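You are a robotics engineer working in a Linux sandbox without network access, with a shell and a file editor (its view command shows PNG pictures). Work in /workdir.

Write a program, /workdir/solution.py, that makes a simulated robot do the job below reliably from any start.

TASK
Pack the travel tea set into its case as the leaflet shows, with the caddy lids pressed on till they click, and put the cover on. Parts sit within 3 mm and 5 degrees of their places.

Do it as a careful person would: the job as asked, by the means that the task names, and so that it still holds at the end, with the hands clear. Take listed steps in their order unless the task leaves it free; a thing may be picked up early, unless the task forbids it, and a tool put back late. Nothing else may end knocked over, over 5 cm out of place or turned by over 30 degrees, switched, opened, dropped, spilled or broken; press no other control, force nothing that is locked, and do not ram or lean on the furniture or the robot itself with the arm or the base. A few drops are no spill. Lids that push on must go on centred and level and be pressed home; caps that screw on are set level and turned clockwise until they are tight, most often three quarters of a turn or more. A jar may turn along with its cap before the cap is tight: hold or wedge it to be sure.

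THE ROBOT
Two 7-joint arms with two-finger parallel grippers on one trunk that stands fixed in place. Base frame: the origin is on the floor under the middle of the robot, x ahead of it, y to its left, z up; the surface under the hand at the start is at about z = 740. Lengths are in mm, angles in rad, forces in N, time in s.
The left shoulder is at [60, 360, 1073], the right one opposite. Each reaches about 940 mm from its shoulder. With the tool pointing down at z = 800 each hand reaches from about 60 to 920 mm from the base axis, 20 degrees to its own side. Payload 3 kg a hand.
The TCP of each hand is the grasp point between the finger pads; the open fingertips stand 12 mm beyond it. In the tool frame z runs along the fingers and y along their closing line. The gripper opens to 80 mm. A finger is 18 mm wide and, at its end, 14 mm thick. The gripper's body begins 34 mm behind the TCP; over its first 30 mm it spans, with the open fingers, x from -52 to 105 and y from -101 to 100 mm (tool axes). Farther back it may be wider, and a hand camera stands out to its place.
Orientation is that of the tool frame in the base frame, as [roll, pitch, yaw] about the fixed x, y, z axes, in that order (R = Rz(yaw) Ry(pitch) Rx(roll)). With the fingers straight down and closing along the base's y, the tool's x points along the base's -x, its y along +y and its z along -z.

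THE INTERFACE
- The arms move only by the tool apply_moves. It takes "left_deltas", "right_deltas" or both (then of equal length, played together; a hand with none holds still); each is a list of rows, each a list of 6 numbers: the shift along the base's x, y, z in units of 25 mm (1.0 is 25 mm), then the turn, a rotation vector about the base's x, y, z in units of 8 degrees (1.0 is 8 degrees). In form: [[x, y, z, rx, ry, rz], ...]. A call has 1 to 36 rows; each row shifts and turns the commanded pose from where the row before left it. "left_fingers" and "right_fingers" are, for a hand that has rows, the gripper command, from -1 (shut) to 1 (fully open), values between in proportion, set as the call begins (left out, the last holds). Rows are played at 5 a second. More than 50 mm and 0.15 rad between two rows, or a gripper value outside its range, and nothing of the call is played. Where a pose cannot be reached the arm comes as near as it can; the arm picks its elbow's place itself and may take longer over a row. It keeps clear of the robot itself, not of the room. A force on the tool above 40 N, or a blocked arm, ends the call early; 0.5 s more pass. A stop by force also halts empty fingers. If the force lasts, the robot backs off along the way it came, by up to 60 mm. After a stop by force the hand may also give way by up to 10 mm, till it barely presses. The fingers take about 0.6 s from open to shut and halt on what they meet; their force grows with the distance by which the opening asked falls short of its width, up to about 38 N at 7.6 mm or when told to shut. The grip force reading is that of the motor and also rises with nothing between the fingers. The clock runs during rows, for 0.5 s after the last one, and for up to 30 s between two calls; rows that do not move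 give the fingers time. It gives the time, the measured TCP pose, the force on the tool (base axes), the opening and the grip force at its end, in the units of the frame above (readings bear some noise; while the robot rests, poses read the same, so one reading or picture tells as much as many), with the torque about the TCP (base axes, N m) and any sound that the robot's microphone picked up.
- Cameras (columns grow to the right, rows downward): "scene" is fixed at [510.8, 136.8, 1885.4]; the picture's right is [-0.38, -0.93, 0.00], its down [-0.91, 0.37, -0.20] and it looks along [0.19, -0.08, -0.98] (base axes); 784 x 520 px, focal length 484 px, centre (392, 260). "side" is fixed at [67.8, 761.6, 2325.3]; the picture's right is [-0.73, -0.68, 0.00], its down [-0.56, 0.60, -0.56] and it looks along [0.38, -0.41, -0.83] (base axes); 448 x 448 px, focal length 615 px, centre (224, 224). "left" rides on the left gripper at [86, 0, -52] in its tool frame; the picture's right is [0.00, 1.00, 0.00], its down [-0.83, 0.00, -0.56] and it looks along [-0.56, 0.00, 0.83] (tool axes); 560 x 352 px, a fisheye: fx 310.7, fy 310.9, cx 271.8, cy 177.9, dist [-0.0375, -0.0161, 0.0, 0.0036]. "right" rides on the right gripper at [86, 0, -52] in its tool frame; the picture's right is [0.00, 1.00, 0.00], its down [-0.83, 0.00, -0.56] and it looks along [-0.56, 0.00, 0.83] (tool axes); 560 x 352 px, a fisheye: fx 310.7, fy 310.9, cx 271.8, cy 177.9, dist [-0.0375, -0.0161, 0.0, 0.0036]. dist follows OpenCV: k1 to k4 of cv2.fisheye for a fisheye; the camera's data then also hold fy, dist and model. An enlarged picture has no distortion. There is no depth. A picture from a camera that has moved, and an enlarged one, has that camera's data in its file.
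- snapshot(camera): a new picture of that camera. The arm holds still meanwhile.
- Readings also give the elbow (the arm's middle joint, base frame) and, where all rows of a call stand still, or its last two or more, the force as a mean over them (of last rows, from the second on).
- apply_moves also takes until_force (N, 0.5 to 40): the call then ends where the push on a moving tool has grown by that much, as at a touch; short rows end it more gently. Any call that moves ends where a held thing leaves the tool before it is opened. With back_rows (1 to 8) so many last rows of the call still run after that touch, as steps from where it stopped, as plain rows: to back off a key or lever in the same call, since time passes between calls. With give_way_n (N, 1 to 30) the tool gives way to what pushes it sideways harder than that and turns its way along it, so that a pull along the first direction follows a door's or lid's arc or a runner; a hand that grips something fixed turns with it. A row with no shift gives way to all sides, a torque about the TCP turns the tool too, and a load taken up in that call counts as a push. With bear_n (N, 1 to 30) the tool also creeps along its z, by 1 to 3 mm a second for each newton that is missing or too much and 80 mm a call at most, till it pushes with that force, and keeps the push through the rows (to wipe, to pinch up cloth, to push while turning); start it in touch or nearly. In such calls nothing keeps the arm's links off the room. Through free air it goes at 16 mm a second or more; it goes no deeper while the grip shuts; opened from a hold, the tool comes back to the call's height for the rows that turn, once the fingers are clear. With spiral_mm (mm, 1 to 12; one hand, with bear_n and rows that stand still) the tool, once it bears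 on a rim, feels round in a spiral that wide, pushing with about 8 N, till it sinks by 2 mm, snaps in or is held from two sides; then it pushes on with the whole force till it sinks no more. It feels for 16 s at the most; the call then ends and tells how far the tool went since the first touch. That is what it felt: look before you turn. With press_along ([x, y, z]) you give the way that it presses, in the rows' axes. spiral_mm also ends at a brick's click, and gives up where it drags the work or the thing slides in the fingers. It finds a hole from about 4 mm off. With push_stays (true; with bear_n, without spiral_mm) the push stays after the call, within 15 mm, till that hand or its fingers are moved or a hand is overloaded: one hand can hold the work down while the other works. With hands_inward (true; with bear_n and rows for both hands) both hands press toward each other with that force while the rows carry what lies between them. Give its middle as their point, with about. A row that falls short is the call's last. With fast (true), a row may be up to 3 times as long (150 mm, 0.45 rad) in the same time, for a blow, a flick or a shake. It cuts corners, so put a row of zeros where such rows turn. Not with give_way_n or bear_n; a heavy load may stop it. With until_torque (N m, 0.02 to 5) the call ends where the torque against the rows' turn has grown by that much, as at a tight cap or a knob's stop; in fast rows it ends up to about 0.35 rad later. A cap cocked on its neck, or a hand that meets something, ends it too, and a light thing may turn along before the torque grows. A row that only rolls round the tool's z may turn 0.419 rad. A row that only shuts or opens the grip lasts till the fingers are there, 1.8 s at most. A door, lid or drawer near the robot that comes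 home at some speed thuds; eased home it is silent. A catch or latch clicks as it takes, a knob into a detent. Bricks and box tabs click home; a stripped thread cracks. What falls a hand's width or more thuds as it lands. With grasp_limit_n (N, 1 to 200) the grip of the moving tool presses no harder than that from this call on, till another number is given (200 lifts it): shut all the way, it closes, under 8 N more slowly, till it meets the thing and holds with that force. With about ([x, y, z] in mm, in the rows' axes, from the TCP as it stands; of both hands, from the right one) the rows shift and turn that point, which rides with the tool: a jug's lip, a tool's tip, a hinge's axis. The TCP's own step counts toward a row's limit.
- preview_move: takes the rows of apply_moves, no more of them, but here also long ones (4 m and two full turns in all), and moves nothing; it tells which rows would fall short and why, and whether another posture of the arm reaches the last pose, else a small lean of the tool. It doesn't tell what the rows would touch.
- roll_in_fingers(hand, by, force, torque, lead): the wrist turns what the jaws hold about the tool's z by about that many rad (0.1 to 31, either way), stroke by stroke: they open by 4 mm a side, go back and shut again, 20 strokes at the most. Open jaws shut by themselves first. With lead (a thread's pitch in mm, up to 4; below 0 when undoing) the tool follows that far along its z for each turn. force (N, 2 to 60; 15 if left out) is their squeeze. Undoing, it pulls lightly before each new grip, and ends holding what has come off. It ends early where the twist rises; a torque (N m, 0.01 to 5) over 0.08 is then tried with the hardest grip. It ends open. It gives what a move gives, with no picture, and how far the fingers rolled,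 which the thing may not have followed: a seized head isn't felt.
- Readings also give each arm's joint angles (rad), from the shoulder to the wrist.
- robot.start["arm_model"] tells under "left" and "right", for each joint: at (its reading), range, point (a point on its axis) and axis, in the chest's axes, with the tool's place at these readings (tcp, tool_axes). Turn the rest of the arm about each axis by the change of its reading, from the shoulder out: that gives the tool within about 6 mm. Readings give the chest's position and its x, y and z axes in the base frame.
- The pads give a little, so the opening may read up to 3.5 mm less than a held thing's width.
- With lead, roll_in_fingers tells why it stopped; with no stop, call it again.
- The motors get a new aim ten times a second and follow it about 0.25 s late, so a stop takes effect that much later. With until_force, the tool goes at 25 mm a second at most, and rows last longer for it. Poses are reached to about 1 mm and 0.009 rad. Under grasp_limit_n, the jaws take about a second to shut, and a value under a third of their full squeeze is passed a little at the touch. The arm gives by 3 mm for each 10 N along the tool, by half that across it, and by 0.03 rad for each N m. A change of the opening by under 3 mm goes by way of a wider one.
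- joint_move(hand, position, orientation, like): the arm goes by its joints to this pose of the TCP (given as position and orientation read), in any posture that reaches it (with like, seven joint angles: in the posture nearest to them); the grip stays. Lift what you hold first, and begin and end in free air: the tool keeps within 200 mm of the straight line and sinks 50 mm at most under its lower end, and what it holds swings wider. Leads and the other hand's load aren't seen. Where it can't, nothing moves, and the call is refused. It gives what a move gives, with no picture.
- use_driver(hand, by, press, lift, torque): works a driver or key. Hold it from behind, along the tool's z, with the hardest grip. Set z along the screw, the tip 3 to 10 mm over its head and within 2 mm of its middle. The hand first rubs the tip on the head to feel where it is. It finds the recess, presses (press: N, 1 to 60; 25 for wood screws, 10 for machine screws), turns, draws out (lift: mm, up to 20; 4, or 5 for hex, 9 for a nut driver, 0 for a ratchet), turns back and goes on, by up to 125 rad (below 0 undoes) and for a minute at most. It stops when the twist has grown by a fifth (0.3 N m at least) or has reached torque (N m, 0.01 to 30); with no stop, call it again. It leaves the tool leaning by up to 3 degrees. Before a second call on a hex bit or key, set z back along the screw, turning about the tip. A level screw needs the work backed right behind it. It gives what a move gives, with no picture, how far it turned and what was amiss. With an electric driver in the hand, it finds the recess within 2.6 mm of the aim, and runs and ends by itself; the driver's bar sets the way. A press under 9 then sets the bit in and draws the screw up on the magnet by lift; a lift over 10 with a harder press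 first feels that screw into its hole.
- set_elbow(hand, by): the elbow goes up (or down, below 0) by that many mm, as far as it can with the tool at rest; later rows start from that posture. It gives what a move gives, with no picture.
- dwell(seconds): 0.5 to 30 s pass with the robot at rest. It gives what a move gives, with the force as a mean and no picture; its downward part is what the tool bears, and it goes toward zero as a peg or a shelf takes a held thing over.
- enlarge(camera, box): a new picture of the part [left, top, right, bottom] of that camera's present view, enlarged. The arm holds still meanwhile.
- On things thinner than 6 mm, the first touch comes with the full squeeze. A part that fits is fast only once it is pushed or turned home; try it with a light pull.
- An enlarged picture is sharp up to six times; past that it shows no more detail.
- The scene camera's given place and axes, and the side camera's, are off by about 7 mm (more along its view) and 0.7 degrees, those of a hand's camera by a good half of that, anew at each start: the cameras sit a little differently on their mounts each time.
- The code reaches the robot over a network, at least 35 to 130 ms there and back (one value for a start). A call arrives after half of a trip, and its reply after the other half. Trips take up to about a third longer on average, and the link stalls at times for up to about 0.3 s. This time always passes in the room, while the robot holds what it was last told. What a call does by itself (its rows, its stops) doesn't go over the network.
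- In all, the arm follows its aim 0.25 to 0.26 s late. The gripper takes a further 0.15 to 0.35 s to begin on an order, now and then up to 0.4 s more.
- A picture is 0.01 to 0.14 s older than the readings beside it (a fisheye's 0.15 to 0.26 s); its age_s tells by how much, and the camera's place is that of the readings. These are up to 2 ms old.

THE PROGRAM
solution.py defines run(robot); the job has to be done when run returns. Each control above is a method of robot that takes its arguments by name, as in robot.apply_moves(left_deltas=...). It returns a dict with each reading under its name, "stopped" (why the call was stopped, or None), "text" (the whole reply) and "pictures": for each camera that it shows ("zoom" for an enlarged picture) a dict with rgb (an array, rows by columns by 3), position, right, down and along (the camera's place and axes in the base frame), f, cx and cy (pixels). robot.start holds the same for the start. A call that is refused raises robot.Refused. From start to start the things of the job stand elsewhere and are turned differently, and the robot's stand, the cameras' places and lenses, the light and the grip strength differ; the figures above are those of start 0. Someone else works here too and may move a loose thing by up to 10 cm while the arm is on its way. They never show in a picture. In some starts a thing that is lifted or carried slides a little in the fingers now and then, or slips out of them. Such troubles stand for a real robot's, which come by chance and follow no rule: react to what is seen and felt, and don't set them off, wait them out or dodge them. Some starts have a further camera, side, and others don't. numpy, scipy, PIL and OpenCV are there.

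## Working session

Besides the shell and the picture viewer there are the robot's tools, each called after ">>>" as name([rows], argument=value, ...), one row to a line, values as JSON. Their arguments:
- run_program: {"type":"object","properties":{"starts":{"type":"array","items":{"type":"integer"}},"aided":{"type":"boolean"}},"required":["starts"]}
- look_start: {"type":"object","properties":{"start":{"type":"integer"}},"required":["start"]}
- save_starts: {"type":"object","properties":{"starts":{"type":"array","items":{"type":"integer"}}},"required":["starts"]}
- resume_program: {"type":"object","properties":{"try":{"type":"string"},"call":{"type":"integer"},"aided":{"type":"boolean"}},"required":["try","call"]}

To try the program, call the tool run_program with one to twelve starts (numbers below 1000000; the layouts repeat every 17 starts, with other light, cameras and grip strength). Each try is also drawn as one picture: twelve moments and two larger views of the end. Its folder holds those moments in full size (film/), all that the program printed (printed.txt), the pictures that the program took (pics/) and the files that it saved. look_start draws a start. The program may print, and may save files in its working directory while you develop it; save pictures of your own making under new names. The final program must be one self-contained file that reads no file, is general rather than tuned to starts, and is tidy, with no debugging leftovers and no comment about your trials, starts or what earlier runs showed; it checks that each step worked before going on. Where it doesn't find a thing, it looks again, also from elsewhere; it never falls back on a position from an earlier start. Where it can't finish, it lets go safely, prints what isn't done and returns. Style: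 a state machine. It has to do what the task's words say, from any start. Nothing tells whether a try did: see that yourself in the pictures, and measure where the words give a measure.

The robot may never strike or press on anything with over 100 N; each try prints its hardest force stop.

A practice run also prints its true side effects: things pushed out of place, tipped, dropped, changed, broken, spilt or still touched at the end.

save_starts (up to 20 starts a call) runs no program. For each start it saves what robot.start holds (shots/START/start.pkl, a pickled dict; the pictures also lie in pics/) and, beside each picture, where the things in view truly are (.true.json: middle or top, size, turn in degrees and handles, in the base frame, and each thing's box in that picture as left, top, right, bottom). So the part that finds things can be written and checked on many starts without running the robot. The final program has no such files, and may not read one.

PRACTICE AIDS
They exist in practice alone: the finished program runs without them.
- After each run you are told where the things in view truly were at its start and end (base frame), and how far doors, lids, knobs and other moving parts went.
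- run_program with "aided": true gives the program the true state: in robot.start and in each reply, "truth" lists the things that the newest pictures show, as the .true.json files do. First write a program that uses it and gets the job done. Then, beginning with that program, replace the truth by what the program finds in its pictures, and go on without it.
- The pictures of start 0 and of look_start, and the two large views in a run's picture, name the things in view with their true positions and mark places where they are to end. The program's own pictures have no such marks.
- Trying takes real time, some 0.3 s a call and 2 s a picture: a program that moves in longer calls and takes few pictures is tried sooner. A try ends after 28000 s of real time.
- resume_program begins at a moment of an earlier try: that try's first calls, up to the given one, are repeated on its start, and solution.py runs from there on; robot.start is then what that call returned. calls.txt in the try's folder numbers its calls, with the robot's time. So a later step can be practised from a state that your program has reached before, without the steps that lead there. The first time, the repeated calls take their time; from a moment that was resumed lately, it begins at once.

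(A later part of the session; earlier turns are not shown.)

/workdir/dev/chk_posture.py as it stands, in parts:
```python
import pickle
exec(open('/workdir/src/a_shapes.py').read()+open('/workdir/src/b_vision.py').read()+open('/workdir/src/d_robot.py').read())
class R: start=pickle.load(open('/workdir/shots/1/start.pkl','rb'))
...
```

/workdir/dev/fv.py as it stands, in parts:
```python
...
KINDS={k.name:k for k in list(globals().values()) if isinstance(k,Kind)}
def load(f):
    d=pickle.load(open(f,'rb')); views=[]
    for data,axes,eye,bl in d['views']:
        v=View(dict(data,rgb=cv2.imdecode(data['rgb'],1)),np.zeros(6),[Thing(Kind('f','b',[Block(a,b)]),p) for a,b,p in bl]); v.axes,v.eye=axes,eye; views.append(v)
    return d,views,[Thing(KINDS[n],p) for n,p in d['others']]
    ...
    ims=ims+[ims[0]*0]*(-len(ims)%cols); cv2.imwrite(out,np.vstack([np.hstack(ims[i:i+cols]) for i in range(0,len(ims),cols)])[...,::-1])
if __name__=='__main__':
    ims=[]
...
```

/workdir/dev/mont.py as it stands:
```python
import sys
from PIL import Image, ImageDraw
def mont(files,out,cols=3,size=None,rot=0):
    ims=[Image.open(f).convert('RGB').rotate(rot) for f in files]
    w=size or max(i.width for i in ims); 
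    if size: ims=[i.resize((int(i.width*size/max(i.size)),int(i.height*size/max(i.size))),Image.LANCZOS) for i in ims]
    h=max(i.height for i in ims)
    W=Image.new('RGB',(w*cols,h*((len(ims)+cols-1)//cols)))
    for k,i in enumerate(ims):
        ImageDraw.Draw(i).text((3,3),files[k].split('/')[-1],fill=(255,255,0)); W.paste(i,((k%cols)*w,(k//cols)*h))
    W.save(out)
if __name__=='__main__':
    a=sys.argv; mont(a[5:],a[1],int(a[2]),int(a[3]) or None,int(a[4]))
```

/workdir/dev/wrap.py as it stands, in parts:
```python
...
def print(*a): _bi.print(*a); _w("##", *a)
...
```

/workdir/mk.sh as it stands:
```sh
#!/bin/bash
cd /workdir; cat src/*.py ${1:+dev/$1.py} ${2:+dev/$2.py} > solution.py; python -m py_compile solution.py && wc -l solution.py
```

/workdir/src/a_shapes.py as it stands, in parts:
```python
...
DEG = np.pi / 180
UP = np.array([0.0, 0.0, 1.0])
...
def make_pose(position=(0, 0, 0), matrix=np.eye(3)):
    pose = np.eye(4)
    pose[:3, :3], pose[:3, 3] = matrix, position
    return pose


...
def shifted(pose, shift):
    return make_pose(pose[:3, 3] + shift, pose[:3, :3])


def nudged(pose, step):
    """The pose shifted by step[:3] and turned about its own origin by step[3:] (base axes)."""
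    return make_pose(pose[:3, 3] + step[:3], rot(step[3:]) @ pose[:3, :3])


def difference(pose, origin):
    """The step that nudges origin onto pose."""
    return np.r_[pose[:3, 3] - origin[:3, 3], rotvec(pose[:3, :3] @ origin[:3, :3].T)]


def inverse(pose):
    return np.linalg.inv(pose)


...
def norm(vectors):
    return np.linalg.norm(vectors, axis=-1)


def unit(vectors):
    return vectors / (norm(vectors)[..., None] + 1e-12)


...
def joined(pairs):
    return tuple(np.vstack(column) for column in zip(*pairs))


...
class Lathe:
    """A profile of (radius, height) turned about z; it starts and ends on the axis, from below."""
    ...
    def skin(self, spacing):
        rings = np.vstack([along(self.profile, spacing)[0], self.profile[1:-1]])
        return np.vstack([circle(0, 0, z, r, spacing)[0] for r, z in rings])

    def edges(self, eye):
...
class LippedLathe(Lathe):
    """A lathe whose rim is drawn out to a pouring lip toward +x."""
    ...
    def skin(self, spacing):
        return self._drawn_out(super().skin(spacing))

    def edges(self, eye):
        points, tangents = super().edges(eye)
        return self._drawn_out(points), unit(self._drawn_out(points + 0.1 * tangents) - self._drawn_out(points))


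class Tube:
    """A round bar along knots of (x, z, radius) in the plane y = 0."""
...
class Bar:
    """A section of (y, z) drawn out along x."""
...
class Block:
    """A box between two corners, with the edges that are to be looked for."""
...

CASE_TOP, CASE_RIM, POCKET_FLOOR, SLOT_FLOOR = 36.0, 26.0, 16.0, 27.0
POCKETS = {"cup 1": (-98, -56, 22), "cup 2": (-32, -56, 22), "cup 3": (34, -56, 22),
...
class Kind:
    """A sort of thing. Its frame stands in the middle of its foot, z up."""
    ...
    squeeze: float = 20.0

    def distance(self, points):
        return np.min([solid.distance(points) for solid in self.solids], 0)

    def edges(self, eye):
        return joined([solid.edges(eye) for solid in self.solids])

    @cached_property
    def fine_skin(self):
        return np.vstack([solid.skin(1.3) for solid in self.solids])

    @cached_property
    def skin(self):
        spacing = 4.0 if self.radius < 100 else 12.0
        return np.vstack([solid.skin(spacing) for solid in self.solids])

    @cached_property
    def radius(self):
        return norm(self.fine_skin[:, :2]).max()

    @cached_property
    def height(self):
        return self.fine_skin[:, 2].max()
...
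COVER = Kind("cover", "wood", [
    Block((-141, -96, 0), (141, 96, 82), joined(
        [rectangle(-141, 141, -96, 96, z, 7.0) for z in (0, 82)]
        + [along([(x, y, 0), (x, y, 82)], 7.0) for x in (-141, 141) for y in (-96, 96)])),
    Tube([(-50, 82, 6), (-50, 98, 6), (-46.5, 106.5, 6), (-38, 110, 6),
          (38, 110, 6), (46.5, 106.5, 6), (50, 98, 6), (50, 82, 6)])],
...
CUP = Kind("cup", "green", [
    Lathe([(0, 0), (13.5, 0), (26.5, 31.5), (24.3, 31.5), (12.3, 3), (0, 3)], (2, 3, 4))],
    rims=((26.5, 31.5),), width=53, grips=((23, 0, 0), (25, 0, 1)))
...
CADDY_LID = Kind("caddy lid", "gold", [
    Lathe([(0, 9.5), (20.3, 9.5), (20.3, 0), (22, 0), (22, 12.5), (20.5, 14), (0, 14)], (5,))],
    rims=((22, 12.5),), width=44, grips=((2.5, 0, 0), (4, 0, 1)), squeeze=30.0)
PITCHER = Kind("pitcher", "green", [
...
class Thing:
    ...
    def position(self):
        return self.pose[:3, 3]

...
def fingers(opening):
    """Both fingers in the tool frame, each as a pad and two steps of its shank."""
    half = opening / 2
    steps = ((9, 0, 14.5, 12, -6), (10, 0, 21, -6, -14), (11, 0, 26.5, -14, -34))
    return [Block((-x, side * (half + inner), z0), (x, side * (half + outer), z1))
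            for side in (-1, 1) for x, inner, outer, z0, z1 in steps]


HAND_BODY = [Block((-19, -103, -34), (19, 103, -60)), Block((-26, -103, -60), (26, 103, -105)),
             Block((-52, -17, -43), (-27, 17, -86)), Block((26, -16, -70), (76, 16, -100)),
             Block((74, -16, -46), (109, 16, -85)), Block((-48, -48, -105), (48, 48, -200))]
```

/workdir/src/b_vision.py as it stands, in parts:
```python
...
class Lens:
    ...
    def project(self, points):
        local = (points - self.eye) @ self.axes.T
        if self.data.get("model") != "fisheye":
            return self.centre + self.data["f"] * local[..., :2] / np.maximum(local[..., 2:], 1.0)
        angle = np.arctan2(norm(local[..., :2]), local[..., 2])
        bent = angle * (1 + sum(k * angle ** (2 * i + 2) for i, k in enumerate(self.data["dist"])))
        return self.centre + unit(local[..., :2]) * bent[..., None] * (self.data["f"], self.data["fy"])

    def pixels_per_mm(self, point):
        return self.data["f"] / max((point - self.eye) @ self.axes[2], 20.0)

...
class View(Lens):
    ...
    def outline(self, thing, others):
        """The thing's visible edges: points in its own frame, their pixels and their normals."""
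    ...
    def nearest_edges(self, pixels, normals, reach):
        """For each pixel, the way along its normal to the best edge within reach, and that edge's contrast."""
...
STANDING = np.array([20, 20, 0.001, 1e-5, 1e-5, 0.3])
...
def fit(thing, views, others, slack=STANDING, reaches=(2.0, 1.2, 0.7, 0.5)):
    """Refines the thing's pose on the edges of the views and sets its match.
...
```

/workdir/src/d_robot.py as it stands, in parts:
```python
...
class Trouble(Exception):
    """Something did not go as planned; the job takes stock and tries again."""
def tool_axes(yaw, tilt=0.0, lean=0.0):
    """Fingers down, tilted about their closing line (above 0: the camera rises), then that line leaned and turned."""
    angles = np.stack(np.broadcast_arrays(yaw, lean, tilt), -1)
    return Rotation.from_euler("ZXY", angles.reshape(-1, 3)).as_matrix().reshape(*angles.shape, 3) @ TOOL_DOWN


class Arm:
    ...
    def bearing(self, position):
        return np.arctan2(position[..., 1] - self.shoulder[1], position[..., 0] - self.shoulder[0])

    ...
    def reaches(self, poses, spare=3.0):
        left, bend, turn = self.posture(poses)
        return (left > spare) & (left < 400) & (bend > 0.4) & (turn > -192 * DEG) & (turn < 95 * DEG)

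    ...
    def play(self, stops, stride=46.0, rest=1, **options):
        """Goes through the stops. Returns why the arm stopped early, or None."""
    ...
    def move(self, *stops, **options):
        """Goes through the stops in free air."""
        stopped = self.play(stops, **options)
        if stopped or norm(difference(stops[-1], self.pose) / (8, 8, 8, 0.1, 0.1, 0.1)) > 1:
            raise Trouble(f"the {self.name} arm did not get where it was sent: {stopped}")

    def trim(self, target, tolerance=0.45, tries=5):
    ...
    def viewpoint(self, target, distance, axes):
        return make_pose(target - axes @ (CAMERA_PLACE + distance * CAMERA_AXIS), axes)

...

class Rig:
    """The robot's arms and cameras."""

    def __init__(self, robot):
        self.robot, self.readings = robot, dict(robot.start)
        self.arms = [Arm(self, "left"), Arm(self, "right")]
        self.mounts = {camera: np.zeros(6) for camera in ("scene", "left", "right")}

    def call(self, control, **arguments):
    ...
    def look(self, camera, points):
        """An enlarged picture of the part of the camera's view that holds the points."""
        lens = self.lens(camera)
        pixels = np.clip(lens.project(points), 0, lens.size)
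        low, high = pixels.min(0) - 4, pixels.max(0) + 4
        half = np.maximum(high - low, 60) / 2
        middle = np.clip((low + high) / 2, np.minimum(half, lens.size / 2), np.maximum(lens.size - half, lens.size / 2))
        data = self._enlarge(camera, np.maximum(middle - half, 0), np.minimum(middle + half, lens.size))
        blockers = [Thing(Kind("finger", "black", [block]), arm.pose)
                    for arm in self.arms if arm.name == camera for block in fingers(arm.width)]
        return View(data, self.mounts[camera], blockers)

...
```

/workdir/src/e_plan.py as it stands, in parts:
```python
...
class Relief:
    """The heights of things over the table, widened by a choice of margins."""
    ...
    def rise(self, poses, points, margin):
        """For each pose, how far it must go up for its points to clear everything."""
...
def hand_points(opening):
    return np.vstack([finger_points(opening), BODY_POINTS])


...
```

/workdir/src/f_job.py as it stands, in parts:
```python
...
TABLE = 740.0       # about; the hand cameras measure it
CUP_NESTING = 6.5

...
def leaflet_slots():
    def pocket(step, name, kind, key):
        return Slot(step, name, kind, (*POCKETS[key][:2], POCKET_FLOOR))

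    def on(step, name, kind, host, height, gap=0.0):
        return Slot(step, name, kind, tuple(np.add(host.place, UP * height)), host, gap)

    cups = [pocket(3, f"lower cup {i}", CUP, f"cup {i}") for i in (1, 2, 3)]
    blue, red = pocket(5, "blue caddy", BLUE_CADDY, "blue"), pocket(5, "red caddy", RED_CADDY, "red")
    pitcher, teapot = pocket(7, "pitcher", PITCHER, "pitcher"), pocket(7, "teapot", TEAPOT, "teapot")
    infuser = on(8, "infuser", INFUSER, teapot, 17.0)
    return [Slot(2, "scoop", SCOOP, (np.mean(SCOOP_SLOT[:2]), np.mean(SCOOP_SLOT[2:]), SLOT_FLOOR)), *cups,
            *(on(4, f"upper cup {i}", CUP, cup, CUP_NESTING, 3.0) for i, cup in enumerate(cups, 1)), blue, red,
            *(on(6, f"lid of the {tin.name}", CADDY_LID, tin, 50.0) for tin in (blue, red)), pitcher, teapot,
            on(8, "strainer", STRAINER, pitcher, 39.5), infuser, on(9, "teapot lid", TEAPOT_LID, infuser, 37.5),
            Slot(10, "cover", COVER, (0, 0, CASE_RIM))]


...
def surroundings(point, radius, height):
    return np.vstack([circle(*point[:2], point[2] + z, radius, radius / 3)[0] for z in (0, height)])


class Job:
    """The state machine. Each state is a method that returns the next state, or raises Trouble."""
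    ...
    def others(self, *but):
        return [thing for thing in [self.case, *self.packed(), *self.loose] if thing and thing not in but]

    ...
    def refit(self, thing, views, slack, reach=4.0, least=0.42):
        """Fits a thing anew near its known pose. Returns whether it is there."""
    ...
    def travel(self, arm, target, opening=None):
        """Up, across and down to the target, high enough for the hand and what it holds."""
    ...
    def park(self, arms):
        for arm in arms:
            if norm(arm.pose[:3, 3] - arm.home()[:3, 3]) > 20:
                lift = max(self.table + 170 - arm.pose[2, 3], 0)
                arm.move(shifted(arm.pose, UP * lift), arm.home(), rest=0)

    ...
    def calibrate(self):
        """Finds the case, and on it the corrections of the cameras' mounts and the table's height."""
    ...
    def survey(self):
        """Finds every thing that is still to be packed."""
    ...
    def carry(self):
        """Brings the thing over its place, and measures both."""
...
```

View /workdir/tmp/a.png

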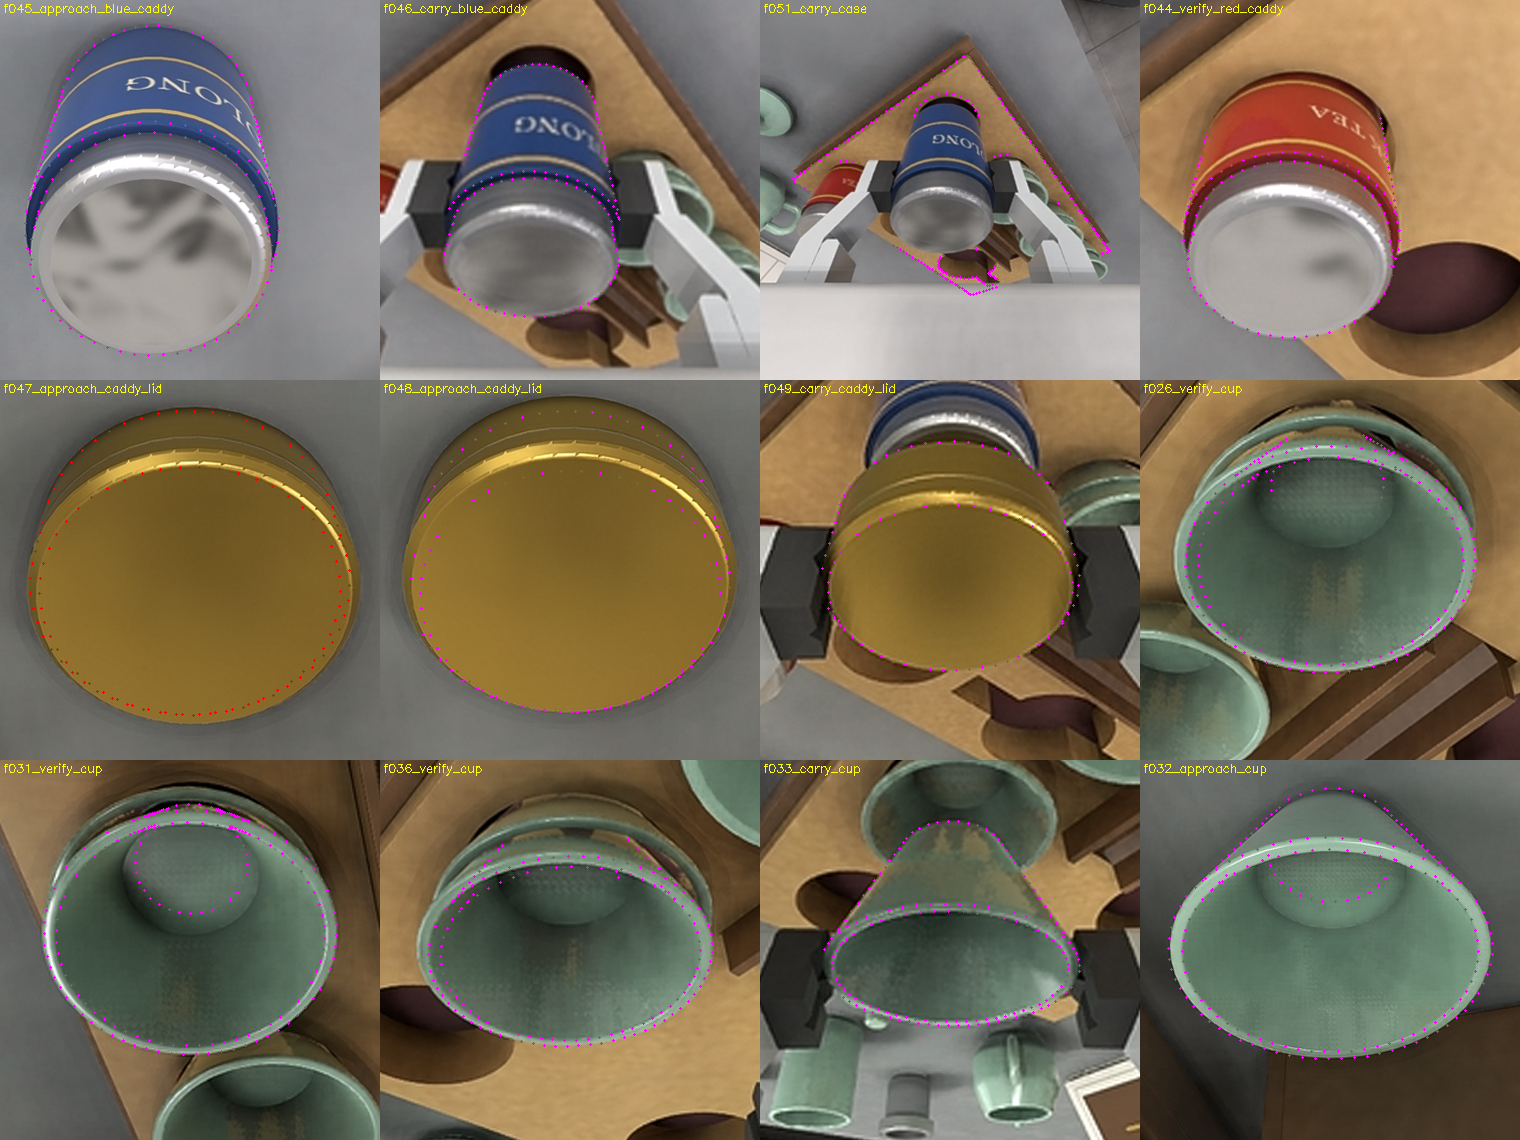

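```bash
cd /workdir && cat > dev/drv2.py <<'EOF'

def run(robot):
    job=Job(robot); job.calibrate(); job.survey(); rig=job.rig; out=[]
    seen=set()
    for t in sorted(job.loose,key=lambda t:t.position[1]):
        if t.kind in seen: continue
        seen.add(t.kind); arm=rig.arms[0 if t.position[1]>0 else 1]
        job.park([a for a in rig.arms if a is not arm]); b=arm.bearing(t.position); n=0
        for turn,tilt,dist in ((0,-5,150),(0,15,150),(0,-20,150),(70,0,150),(170,34,150),(170,12,150),(170,45,170),(130,30,170)):
            if t.kind is COVER: dist+=110
            P=arm.viewpoint(t.middle,dist,tool_axes(b-arm.side*turn*DEG,tilt*DEG))
            rel=Relief(job.others(),job.table)
            if not arm.reaches(P,10) or not arm.reaches(shifted(P,UP*60),5) or rel.rise(P,hand_points(80),12)>-8 or P[0,3]>965: continue
            try: job.travel(arm,P)
            except Trouble as e: print(e); continue
            v=rig.look(arm.name,surroundings(t.position,t.kind.radius+6,t.kind.height)); n+=1
            job.refit(t,[v],STANDING,3.0,0.0) 
    job.park(rig.arms)
    # leaflet close-ups
    arm=rig.arms[1]
    arm.move(make_pose((800,-100,1010),tool_axes(0.3,-0.9)),rest=2)
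    for box in([0,0,560,352],[130,20,280,170],[260,20,410,170],[130,150,280,300],[260,150,410,300]): robot.enlarge(camera='right',box=box)
EOF
python - <<'EOF'
p='/workdir/src/d_robot.py'; s=open(p).read()
s=s.replace('''        blockers = [Thing(Kind("finger", "black", [block]), arm.pose)
                    for arm in self.arms if arm.name == camera for block in fingers(arm.width)]
''','''        blockers = [hand_part(block, arm.pose) for arm in self.arms if arm.name == camera
                    for block in fingers(arm.width) + HAND_BODY[:1]]
''')
s=s.replace('''class Rig:''','''def hand_part(block, tool):
    foot = np.r_[(block.low[:2] + block.high[:2]) / 2, block.low[2]]
    return Thing(Kind("hand", "black", [Block(block.low - foot, block.high - foot)]), tool @ make_pose(foot))


class Rig:''')
s=s.replace('''        stopped = self.play(stops, **options)
        if stopped or norm(difference(stops[-1], self.pose) / (8, 8, 8, 0.1, 0.1, 0.1)) > 1:
            raise Trouble(f"the {self.name} arm did not get where it was sent: {stopped}")
''','''        for way in (stops, stops[-1:]):
            stopped = self.play(way, **options)
            if stopped:
                raise Trouble(f"the {self.name} arm {stopped}")
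            if norm(difference(stops[-1], self.pose) / (6, 6, 6, 0.08, 0.08, 0.08)) < 1:
                return
        raise Trouble(f"the {self.name} arm did not get where it was sent")
''')
open(p,'w').write(s)
p='/workdir/src/a_shapes.py'; s=open(p).read()
s=s.replace("36.0, 26.0, 16.0, 27.0","36.0, 26.0, 18.0, 29.0")
s=s.replace('''    @cached_property
    def radius(self):
        return norm(self.fine_skin[:, :2]).max()

    @cached_property
    def height(self):
        return self.fine_skin[:, 2].max()
''','''    @cached_property
    def radius(self):
        return max(norm(solid.skin(6.0)[:, :2]).max() for solid in self.solids)

    @cached_property
    def height(self):
        return max(solid.skin(6.0)[:, 2].max() for solid in self.solids)
''')
s=s.replace("(20.3, 9.5), (20.3, 0), (22, 0), (22, 12.5), (20.5, 14), (0, 14)], (5,))],\n    rims=((22, 12.5),), width=44,","(20.3, 9.5), (20.3, 0), (23, 0), (23, 14), (21.5, 16), (0, 16)], ())],\n    rims=((23, 14),), width=46,")
s=s.replace("(12.3, 3), (0, 3)]","(14, 8.5), (0, 8.5)]")
open(p,'w').write(s)
p='/workdir/src/f_job.py'; s=open(p).read()
s=s.replace("CUP_NESTING = 6.5","CUP_NESTING = 9.0").replace("CUP_NESTING, 3.0)","CUP_NESTING)")
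open(p,'w').write(s)
EOF
./mk.sh wrap drv2
```

```text
1499 solution.py
```

>>> run_program(starts=[6,2])

```text
start 6: the program ran to its end; ended at 278 s after 118 calls; force stops 0; side effects: none; picture: runs/010_start6/film.png
truly, at the start (base frame, mm): tea case middle [752.0, -69.0, 758.0], turned -95.0 degrees; small teapot middle [911.0, -231.0, 765.0], turned -95.0 degrees; tall infuser middle [920.0, -341.0, 761.0], turned -87.0 degrees; small teapot lid middle [827.0, -272.0, 753.0], turned -82.0 degrees; tea pitcher middle [815.0, -349.0, 769.0], turned -93.0 degrees; shallow strainer middle [872.0, -440.0, 753.0], turned -80.0 degrees; tasting cup middle [699.0, 165.0, 756.0], turned -87.0 degrees; tasting cup middle [647.0, 246.0, 756.0], turned -98.0 degrees; tasting cup middle [682.0, 332.0, 756.0], turned -74.0 degrees; tasting cup middle [780.0, 134.0, 756.0], turned -89.0 degrees; tasting cup middle [763.0, 243.0, 756.0], turned -87.0 degrees; tasting cup middle [767.0, 361.0, 756.0], turned -87.0 degrees; red tea caddy middle [753.0, -277.0, 769.0], turned -87.0 degrees; blue tea caddy middle [724.0, -368.0, 769.0], turned -102.0 degrees; tea scoop middle [663.0, -473.0, 749.0], turned 33.0 degrees; case cover middle [925.0, 250.0, 799.0], turned -90.0 degrees
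truly, at the end (base frame, mm): tea case middle [752.0, -69.0, 758.0], turned -95.0 degrees; small teapot middle [911.0, -231.0, 765.0], turned -95.0 degrees; tall infuser middle [920.0, -341.0, 761.0], turned -87.0 degrees; small teapot lid middle [827.0, -272.0, 753.0], turned -82.0 degrees; tea pitcher middle [815.0, -349.0, 769.0], turned -93.0 degrees; shallow strainer middle [872.0, -440.0, 753.0], turned -80.0 degrees; tasting cup middle [699.0, 165.0, 756.0], turned -87.0 degrees; tasting cup middle [647.0, 246.0, 756.0], turned -98.0 degrees; tasting cup middle [682.0, 332.0, 756.0], turned -74.0 degrees; tasting cup middle [780.0, 134.0, 756.0], turned -89.0 degrees; tasting cup middle [763.0, 243.0, 756.0], turned -87.0 degrees; tasting cup middle [767.0, 361.0, 756.0], turned -87.0 degrees; red tea caddy middle [753.0, -277.0, 769.0], turned -87.0 degrees; blue tea caddy middle [724.0, -368.0, 769.0], turned -102.0 degrees; tea scoop middle [663.0, -473.0, 749.0], turned 33.0 degrees; case cover middle [925.0, 250.0, 799.0], turned -90.0 degrees
the right arm did not get where it was sent
the right arm did not get where it was sent

start 2: the program crashed; ended at 65 s after 35 calls; force stops 0; side effects: none; picture: runs/010_start2/film.png
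truly, at the start (base frame, mm): tea case middle [770.0, -52.0, 758.0], turned -88.0 degrees; small teapot middle [939.0, -234.0, 765.0], turned -77.0 degrees; tall infuser middle [904.0, -394.0, 761.0], turned -112.0 degrees; small teapot lid middle [827.0, -248.0, 753.0], turned -79.0 degrees; tea pitcher middle [806.0, -341.0, 769.0], turned -95.0 degrees; shallow strainer middle [823.0, -443.0, 753.0], turned -78.0 degrees; tasting cup middle [640.0, 170.0, 756.0], turned -96.0 degrees; tasting cup middle [677.0, 242.0, 756.0], turned -93.0 degrees; tasting cup middle [675.0, 338.0, 756.0], turned -105.0 degrees; tasting cup middle [761.0, 174.0, 756.0], turned -80.0 degrees; tasting cup middle [765.0, 255.0, 756.0], turned -89.0 degrees; tasting cup middle [753.0, 327.0, 756.0], turned -93.0 degrees; red tea caddy middle [717.0, -264.0, 769.0], turned -105.0 degrees; blue tea caddy middle [717.0, -356.0, 769.0], turned -93.0 degrees; tea scoop middle [705.0, -460.0, 749.0], turned 23.0 degrees; case cover middle [912.0, 264.0, 799.0], turned -89.0 degrees
truly, at the end (base frame, mm): tea case middle [770.0, -52.0, 758.0], turned -88.0 degrees; small teapot middle [939.0, -234.0, 765.0], turned -77.0 degrees; tall infuser middle [904.0, -394.0, 761.0], turned -112.0 degrees; small teapot lid middle [827.0, -248.0, 753.0], turned -79.0 degrees; tea pitcher middle [806.0, -341.0, 769.0], turned -95.0 degrees; shallow strainer middle [823.0, -443.0, 753.0], turned -78.0 degrees; tasting cup middle [640.0, 170.0, 756.0], turned -96.0 degrees; tasting cup middle [677.0, 242.0, 756.0], turned -93.0 degrees; tasting cup middle [675.0, 338.0, 756.0], turned -105.0 degrees; tasting cup middle [761.0, 174.0, 756.0], turned -80.0 degrees; tasting cup middle [765.0,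 255.0, 756.0], turned -89.0 degrees; tasting cup middle [753.0, 327.0, 756.0], turned -93.0 degrees; red tea caddy middle [717.0, -264.0, 769.0], turned -105.0 degrees; blue tea caddy middle [717.0, -356.0, 769.0], turned -93.0 degrees; tea scoop middle [705.0, -460.0, 749.0], turned 23.0 degrees; case cover middle [912.0, 264.0, 799.0], turned -89.0 degrees
Traceback (most recent call last):
  File "solution.py", line 1480, in run
    job=Job(robot); job.calibrate(); job.survey(); rig=job.rig; out=[]
                                     ~~~~~~~~~~^^
  File "solution.py", line 1462, in g
    r = f(self)
  File "solution.py", line 1259, in survey
    raise Trouble("not found: " + ", ".join(kind.name for kind in self.missing()))
<run_path>.Trouble: not found: caddy lid
```

```bash
cd /workdir && ls runs/010_start6/f*.pkl | sed 's/.*survey_//; s/.pkl//' | uniq -c | tr '\n' ' '; grep -B3 '^##' runs/010_start6/log.txt | cut -c1-150; python - <<'EOF'
import glob,subprocess,collections
fs=collections.defaultdict(list)
for f in sorted(glob.glob('/workdir/runs/010_start6/f*.pkl')): fs[f.split('survey_')[1]].append(f)
pick=[]
for k in ('strainer.pkl','infuser.pkl','pitcher.pkl','teapot_lid.pkl','teapot.pkl','caddy_lid.pkl'):
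    l=fs[k]; pick+= [l[0],l[-1]]
subprocess.run(['python','dev/fv.py','tmp/a.png','4','400']+pick)
EOF
```

```text
      4 scoop       4 strainer       3 caddy_lid       4 blue_caddy       4 pitcher       1 infuser       5 red_caddy       4 teapot_lid       1 teapot       3 cup       3 cover   f020_survey_infuser c73 ok=True m0.71 at[ 920.1 -341.8  739.6] yaw0.00 lean0.0 moved[ 0.2 -1.6 -0. ] [0. 0. 0.]
  c74 t175.8 r n32 d[-0.4 26.2 14.3] -> [ 896.9 -337.1  831.6] ytl[ 26.1 -10.5   0.2] F[ 0.2 -0.2 -0.6] w80.1 g0.1   
  c75 t176.5 r n26 d[-0.5 22.3 11.1] -> [ 896.9 -336.6  831.5] ytl[ 26.7 -10.5   0.2] F[-1.1 -0.8 -0.7] w80.1 g0.0   
## the right arm did not get where it was sent
--
  f030_survey_teapot c95 ok=True m0.46 at[ 910.7 -231.9  739.6] yaw-94.51 lean0.0 moved[ 0.3 -0.9 -0. ] [ 0.  -0.   0.3]
  c96 t224.9 r n32 d[-5.  25.5 13.8] -> [ 877.9 -229.1  836.2] ytl[41.3 -7.5 -0.5] F[-0.3  1.  -0.5] w80.1 g0.1   
  c97 t226.9 r n24 d[ 5.8 21.  10. ] -> [ 874.7 -229.   837. ] ytl[44.7 -6.3 -0.6] F[-0.4  1.3 -0.8] w80.1 g0.1   
## the right arm did not get where it was sent
```

View /workdir/tmp/a.png

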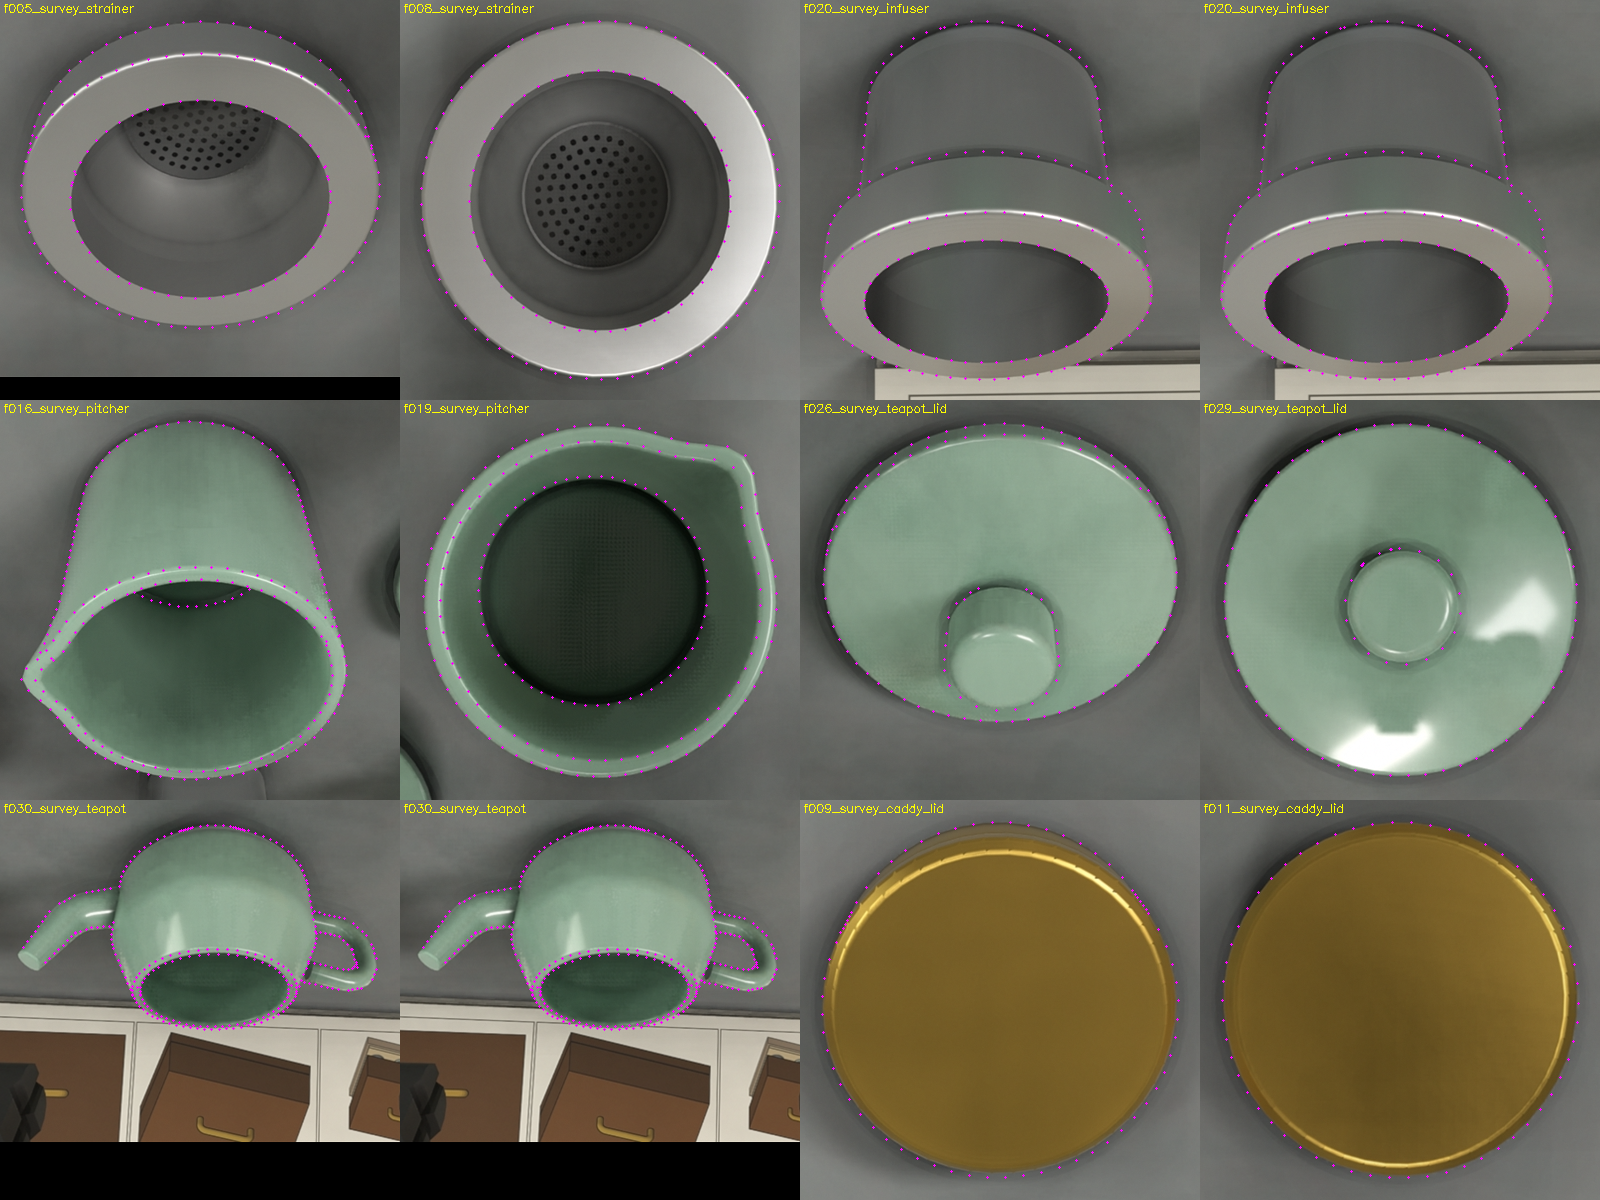

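```bash
cd /workdir && cat > dev/tune.py <<'EOF'
exec(open('/workdir/dev/fv.py').read().split("if __name__")[0])
from scipy.spatial import cKDTree
SPEC={
'cup':(lambda p:[Lathe([(0,0),(p[0],0),(p[1],p[2]-1.2),(p[1]-.6,p[2]),(p[3]+.4,p[2]),(p[3],p[2]-1),(p[4],p[5]),(0,p[5])],(6,))],[13.5,26.4,31.7,24.2,14,8.5]),
'caddy lid':(lambda p:[Lathe([(0,9.5),(20.3,9.5),(20.3,0),(p[0],0),(p[0],p[1]),(p[2],p[3]),(0,p[3])],())],[22.7,14.5,21.3,16]),
'blue caddy':(lambda p:[Lathe([(0,0),(p[0]-p[6],0),(p[0],p[6]),(p[0],p[1]),(p[2],p[1]),(p[2],p[3]),(p[4],p[5]),(0,p[5])],(4,))],[22,50,20,57.5,18.5,59,1]),
'pitcher':(lambda p:[LippedLathe([(0,0),(p[0],0),(p[1],p[2]),(p[1],p[3]-.8),(p[1]-.7,p[3]),(p[4]+.5,p[3]),(p[4],p[3]-.8),(p[4],p[5]),(0,p[5])],(7,))],[24,27,3,57.7,24.5,4]),
'strainer':(lambda p:[Lathe([(0,0),(14.5,0),(23,13),(23,p[0]),(p[1],p[0]),(p[1],p[2]),(p[3],p[2]),(p[3],14),(p[4],p[5]),(0,p[5])],(4,5,6,8))],[18,28.8,27.5,21,13.5,2]),
'infuser':(lambda p:[Lathe([(0,0),(p[0],0),(p[1],p[2]),(p[1],p[3]),(p[4],p[3]),(p[4],p[5]),(p[6],p[5]),(p[6],2),(0,2)],(4,5,6))],[17.5,19.8,3,33,24,43,18]),
'teapot lid':(lambda p:[Lathe([(0,0),(15,0),(16.5,2),(16.5,p[0]),(p[1],p[0]),(p[1],p[2]),(p[3]-1,p[4]-2),(p[3],p[4]),(p[3],p[5]-1.2),(p[3]-1.2,p[5]),(0,p[5])],())],[5.5,24.3,8.3,7,16,26]),
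'teapot':(lambda p:[Lathe([(0,0),(p[0],0),(p[1],p[2]),(p[1],p[3]),(p[4],p[5]),(p[6],p[5]),(29.5,33),(29.5,14),(21,3),(0,3)],(5,)),
   Tube([(-30,p[7],p[8]),(-44,p[9],p[8]),(p[10],p[11],p[8]),(p[12],31,p[8]),(p[13],23,p[8]),(p[14],p[15],p[8]),(-32,p[16],p[8])]),
   Tube([(32,p[17],p[18]),(p[19],p[20],p[21]),(p[22],p[23],p[24]),(p[25],44.5,p[26])])],[22,31.7,13,33,24,50,21.7,37.5,3.4,39,-51,37,-54.5,-54,-49,16.5,15,22,6,41,25,5.5,46.5,30,5,52.5,3.5]),
'scoop':(lambda p:[Bar([(-p[0],0),(p[0],0),(p[1],p[2]),(p[1],p[3]),(p[4],p[3]),(p[4],p[5]),(p[6],p[7]),(-p[6],p[7]),(-p[4],p[5]),(-p[4],p[3]),(-p[1],p[3]),(-p[1],p[2])],p[8],(2,3,4,9,10,11))],[9.5,14,6.5,18,11,8,8,4,55]),
}
SPEC['red caddy']=SPEC['blue caddy']
for name in sys.argv[1:]:
    make,p0=SPEC[name]; p0=np.array(p0,float); p=p0.copy(); old=KINDS[name]
    fs=[f for f in sorted(glob.glob(f'/workdir/runs/01[0-9]_*/f*_{name.replace(" ","_")}.pkl'))+sorted(glob.glob(f'/workdir/runs/009_*/f*_approach_{name.replace(" ","_")}.pkl')) if os.path.basename(f)[5:-4] in('survey_'+name.replace(' ','_'),'approach_'+name.replace(' ','_'))][:12]
    D=[load(f) for f in fs]; D=[x for x in D if x[0]['ok'] or name=='caddy lid']; poses=[d['after'] for d,_,_ in D]
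    for it,reach in enumerate((1.2,.9,.6,.5)):
        K=Kind(name,'x',make(p),old.period); obs=[]; ms=[]
        for i,(d,(v,),others) in enumerate(D):
            t=Thing(K,poses[i]); ms.append(fit(t,[v],others)); poses[i]=t.pose; sc=v.pixels_per_mm(t.middle)
            pts,px,n=v.outline(t,others); w,c=v.nearest_edges(px,n,reach*sc); g=c>8
            obs.append(((px+w[:,None]*n)[g],px[g],sc))
        def res(x):
            S=make(x[:len(p)]); out=[(x[:len(p)]-p0)*.12]; sh=x[len(p):].reshape(-1,3)
            for i,(d,(v,),_) in enumerate(D):
                P=nudged(poses[i],np.r_[sh[i,:2],0,0,0,sh[i,2]*.02*bool(old.period)]); a,tn=joined([s.edges(carry(inverse(P),v.eye)) for s in S]); px=v.project(carry(P,a)); n=unit(v.project(carry(P,a+.2*tn))-px)[:,::-1]*(-1,1)
                o,px0,sc=obs[i]; j=cKDTree(px).query(px0)[1]; out.append(((o-px[j])*n[j]).sum(1)/sc)
            return np.concatenate(out+[sh.ravel()*.01])
        x=np.r_[p,np.zeros(3*len(D))]
        for _ in range(2):
            r=res(x); J=np.stack([(res(x+np.eye(len(x))[k]*.02)-r)/.02 for k in range(len(x))],1); J=np.clip(J,-3,3); w=1/(1+(r/.2)**2)
            x=x-np.linalg.solve(J.T*w@J+1e-4*np.eye(len(x)),J.T*w@r)
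        p=x[:len(p)]
    print(name,len(D),p.round(1).tolist(),'rms',np.median(abs(r)).round(2),'match',np.round(ms,2).tolist())
EOF
(python dev/tune.py cup "caddy lid" "blue caddy" "red caddy" scoop > tmp/o1 2>&1 &); python dev/tune.py pitcher strainer infuser "teapot lid" teapot; sleep 20; cat tmp/o1; python -c "
import json
for x in json.load(open('shots/0/pics/000_scene.true.json'))['things']: print(x['name'],x['size'],end='; ')"
```

```text
pitcher 4 [24.0, 26.9, 3.2, 58.1, 24.0, 5.5] rms 0.04 match [0.86, 0.85, 0.91, 0.96]
strainer 4 [17.9, 28.7, 26.8, 20.9, 13.4, 2.7] rms 0.08 match [0.91, 0.81, 0.85, 0.98]
infuser 1 [16.5, 19.9, 5.1, 34.3, 24.1, 43.3, 17.8] rms 0.06 match [0.84]
teapot lid 4 [6.2, 24.3, 9.0, 7.0, 17.3, 25.8] rms 0.03 match [0.94, 0.95, 0.9, 0.98]
teapot 1 [22.6, 32.0, 13.2, 33.2, 24.4, 49.0, 21.6, 36.1, 3.3, 39.1, -51.0, 37.3, -54.3, -53.8, -49.1, 16.5, 14.4, 21.0, 6.2, 42.0, 25.4, 6.0, 45.4, 28.6, 5.6, 53.0, 3.7] rms 0.1 match [0.84]
cup 12 [13.9, 26.7, 30.6, 24.3, 14.0, 7.7] rms 0.07 match [0.79, 0.74, 0.75, 0.86, 0.91, 0.89, 0.87, 0.83, 0.9, 0.83, 0.74, 0.82]
caddy lid 7 [22.9, 12.8, 18.4, 17.9] rms 0.05 match [0.93, 0.93, 0.95, 0.91, 0.93, 0.9, 0.92]
blue caddy 7 [21.9, 50.4, 19.9, 57.5, 18.2, 59.5, 2.3] rms 0.06 match [0.81, 0.75, 0.8, 0.99, 0.84, 0.78, 0.81]
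red caddy 8 [22.0, 50.2, 19.9, 57.4, 18.5, 59.0, 2.2] rms 0.06 match [0.79, 0.81, 0.87, 0.69, 0.99, 0.72, 0.87, 0.93]
scoop 7 [8.6, 13.9, 5.5, 17.7, 11.1, 7.8, 7.3, 3.5, 54.9] rms 0.08 match [0.85, 0.82, 0.79, 0.76, 0.85, 0.86, 0.87]
tea case [282.0, 192.0, 36.0]; small teapot [116.0, 63.0, 50.0]; tall infuser [47.0, 47.0, 43.0]; small teapot lid [49.0, 49.0, 26.0]; tea pitcher [53.0, 53.0, 58.0]; shallow strainer [56.0, 56.0, 27.0]; tasting cup [53.0, 53.0, 32.0]; tasting cup [53.0, 53.0, 32.0]; tasting cup [53.0, 53.0, 32.0]; tasting cup [53.0, 53.0, 32.0]; tasting cup [53.0, 53.0, 32.0]; tasting cup [53.0, 53.0, 32.0]; red tea caddy [44.0, 44.0, 59.0]; blue tea caddy [44.0, 44.0, 59.0]; tea scoop [110.0, 28.0, 18.0]; case cover [282.0, 192.0, 118.0]; 
```

```bash
cd /workdir && python - <<'EOF'
p='dev/tune.py'; s=open(p).read()
s=s.replace("            return np.concatenate(out+","            tie=[i for i in range(len(D)) if '/010_start6' in names[i]]; xy=np.array([poses[i][:2,3]+sh[i,:2] for i in tie]); out.append((xy-xy.mean(0)).ravel()*2.5)\n            return np.concatenate(out+")
s=s.replace("D=[load(f) for f in fs]; D=[x for x in D if x[0]['ok'] or name=='caddy lid'];","names=[f for f in fs if load(f)[0]['ok'] or name=='caddy lid']; D=[load(f) for f in names];")
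s=s.replace("r=res(x); J=np.stack([(res(x+np.eye(len(x))[k]*.02)-r)/.02 for k in range(len(x))],1); J=np.clip(J,-3,3); w=1/(1+(r/.2)**2)","r=res(x); J=np.stack([(res(x+np.eye(len(x))[k]*.02)-r)/.02 for k in range(len(x))],1); J=np.clip(J,-3,3); w=1/(1+(r/.2)**2); w[-3*len(D)-2*sum('/010_start6' in n for n in names):]=1; w[:len(p)]=1")
s=s.replace("(p[2],p[3]),(0,p[3])],())],[22.7,14.5,21.3,16])","(p[2],p[3]),(0,p[3])],(5,))],[22.9,13.8,21.3,15.5])")
s=s.replace("[Lathe([(0,0),(p[0],0),(p[1],p[2]-1.2)","[Lathe([(0,0),(p[0]-1.2,0),(p[0],1),(p[1],p[2]-1.2)").replace("(p[4],p[5]),(0,p[5])],(6,))],[13.5,26.4,31.7,24.2,14,8.5]","(p[4],p[5]),(0,p[5])],(7,))],[13.9,26.4,31.7,24.2,14,8.5]")
s=s.replace("p=x[:len(p)]\n","p=x[:len(p)]; dev=np.array([poses[i][:2,3] for i in range(len(D)) if '/010_start6' in names[i]])\n").replace("'match',","'spread',dev.std(0).round(2),'match',")
open(p,'w').write(s)
EOF
(python dev/tune.py cup "caddy lid" "blue caddy" "red caddy" > tmp/o1 2>&1 &); python dev/tune.py pitcher strainer "teapot lid" scoop; sleep 25; cat tmp/o1; ls runs/010_start6/pics | tail -6; python dev/mont.py tmp/a.png 2 700 180 $(ls runs/010_start6/pics/*.png | tail -4)
```

```text
pitcher 4 [24.0, 27.0, 2.7, 57.9, 24.0, 5.1] rms 0.05 spread [0.32 0.48] match [0.88, 0.85, 0.92, 0.96]
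strainer 4 [17.3, 28.8, 26.4, 21.0, 13.4, 2.2] rms 0.09 spread [0.34 0.84] match [0.92, 0.86, 0.84, 0.96]
teapot lid 4 [5.8, 24.4, 8.7, 7.0, 17.0, 25.5] rms 0.05 spread [0.2  0.52] match [0.93, 0.95, 0.92, 0.98]
scoop 7 [8.7, 13.9, 5.4, 17.6, 11.1, 7.7, 7.3, 3.3, 55.0] rms 0.09 spread [0.3  0.43] match [0.85, 0.83, 0.78, 0.77, 0.85, 0.86, 0.86]
cup 12 [13.3, 26.3, 32.1, 23.9, 13.9, 9.3] rms 0.08 spread [0.4  0.04] match [0.84, 0.72, 0.83, 0.84, 0.88, 0.86, 0.86, 0.84, 0.87, 0.82, 0.76, 0.81]
caddy lid 7 [23.0, 12.2, 21.5, 14.4] rms 0.07 spread [0.16 0.41] match [0.86, 0.9, 0.79, 0.88, 0.92, 0.89, 0.9]
blue caddy 7 [21.9, 50.1, 20.0, 57.1, 18.2, 59.2, 1.8] rms 0.06 spread [0.28 0.49] match [0.8, 0.76, 0.82, 0.99, 0.84, 0.81, 0.81]
red caddy 8 [21.9, 50.2, 19.9, 57.5, 18.5, 59.0, 2.2] rms 0.08 spread [0.33 0.48] match [0.78, 0.79, 0.86, 0.69, 0.99, 0.72, 0.87, 0.91]
143_zoom.json
143_zoom.png
144_zoom.json
144_zoom.png
145_zoom.json
145_zoom.png
```

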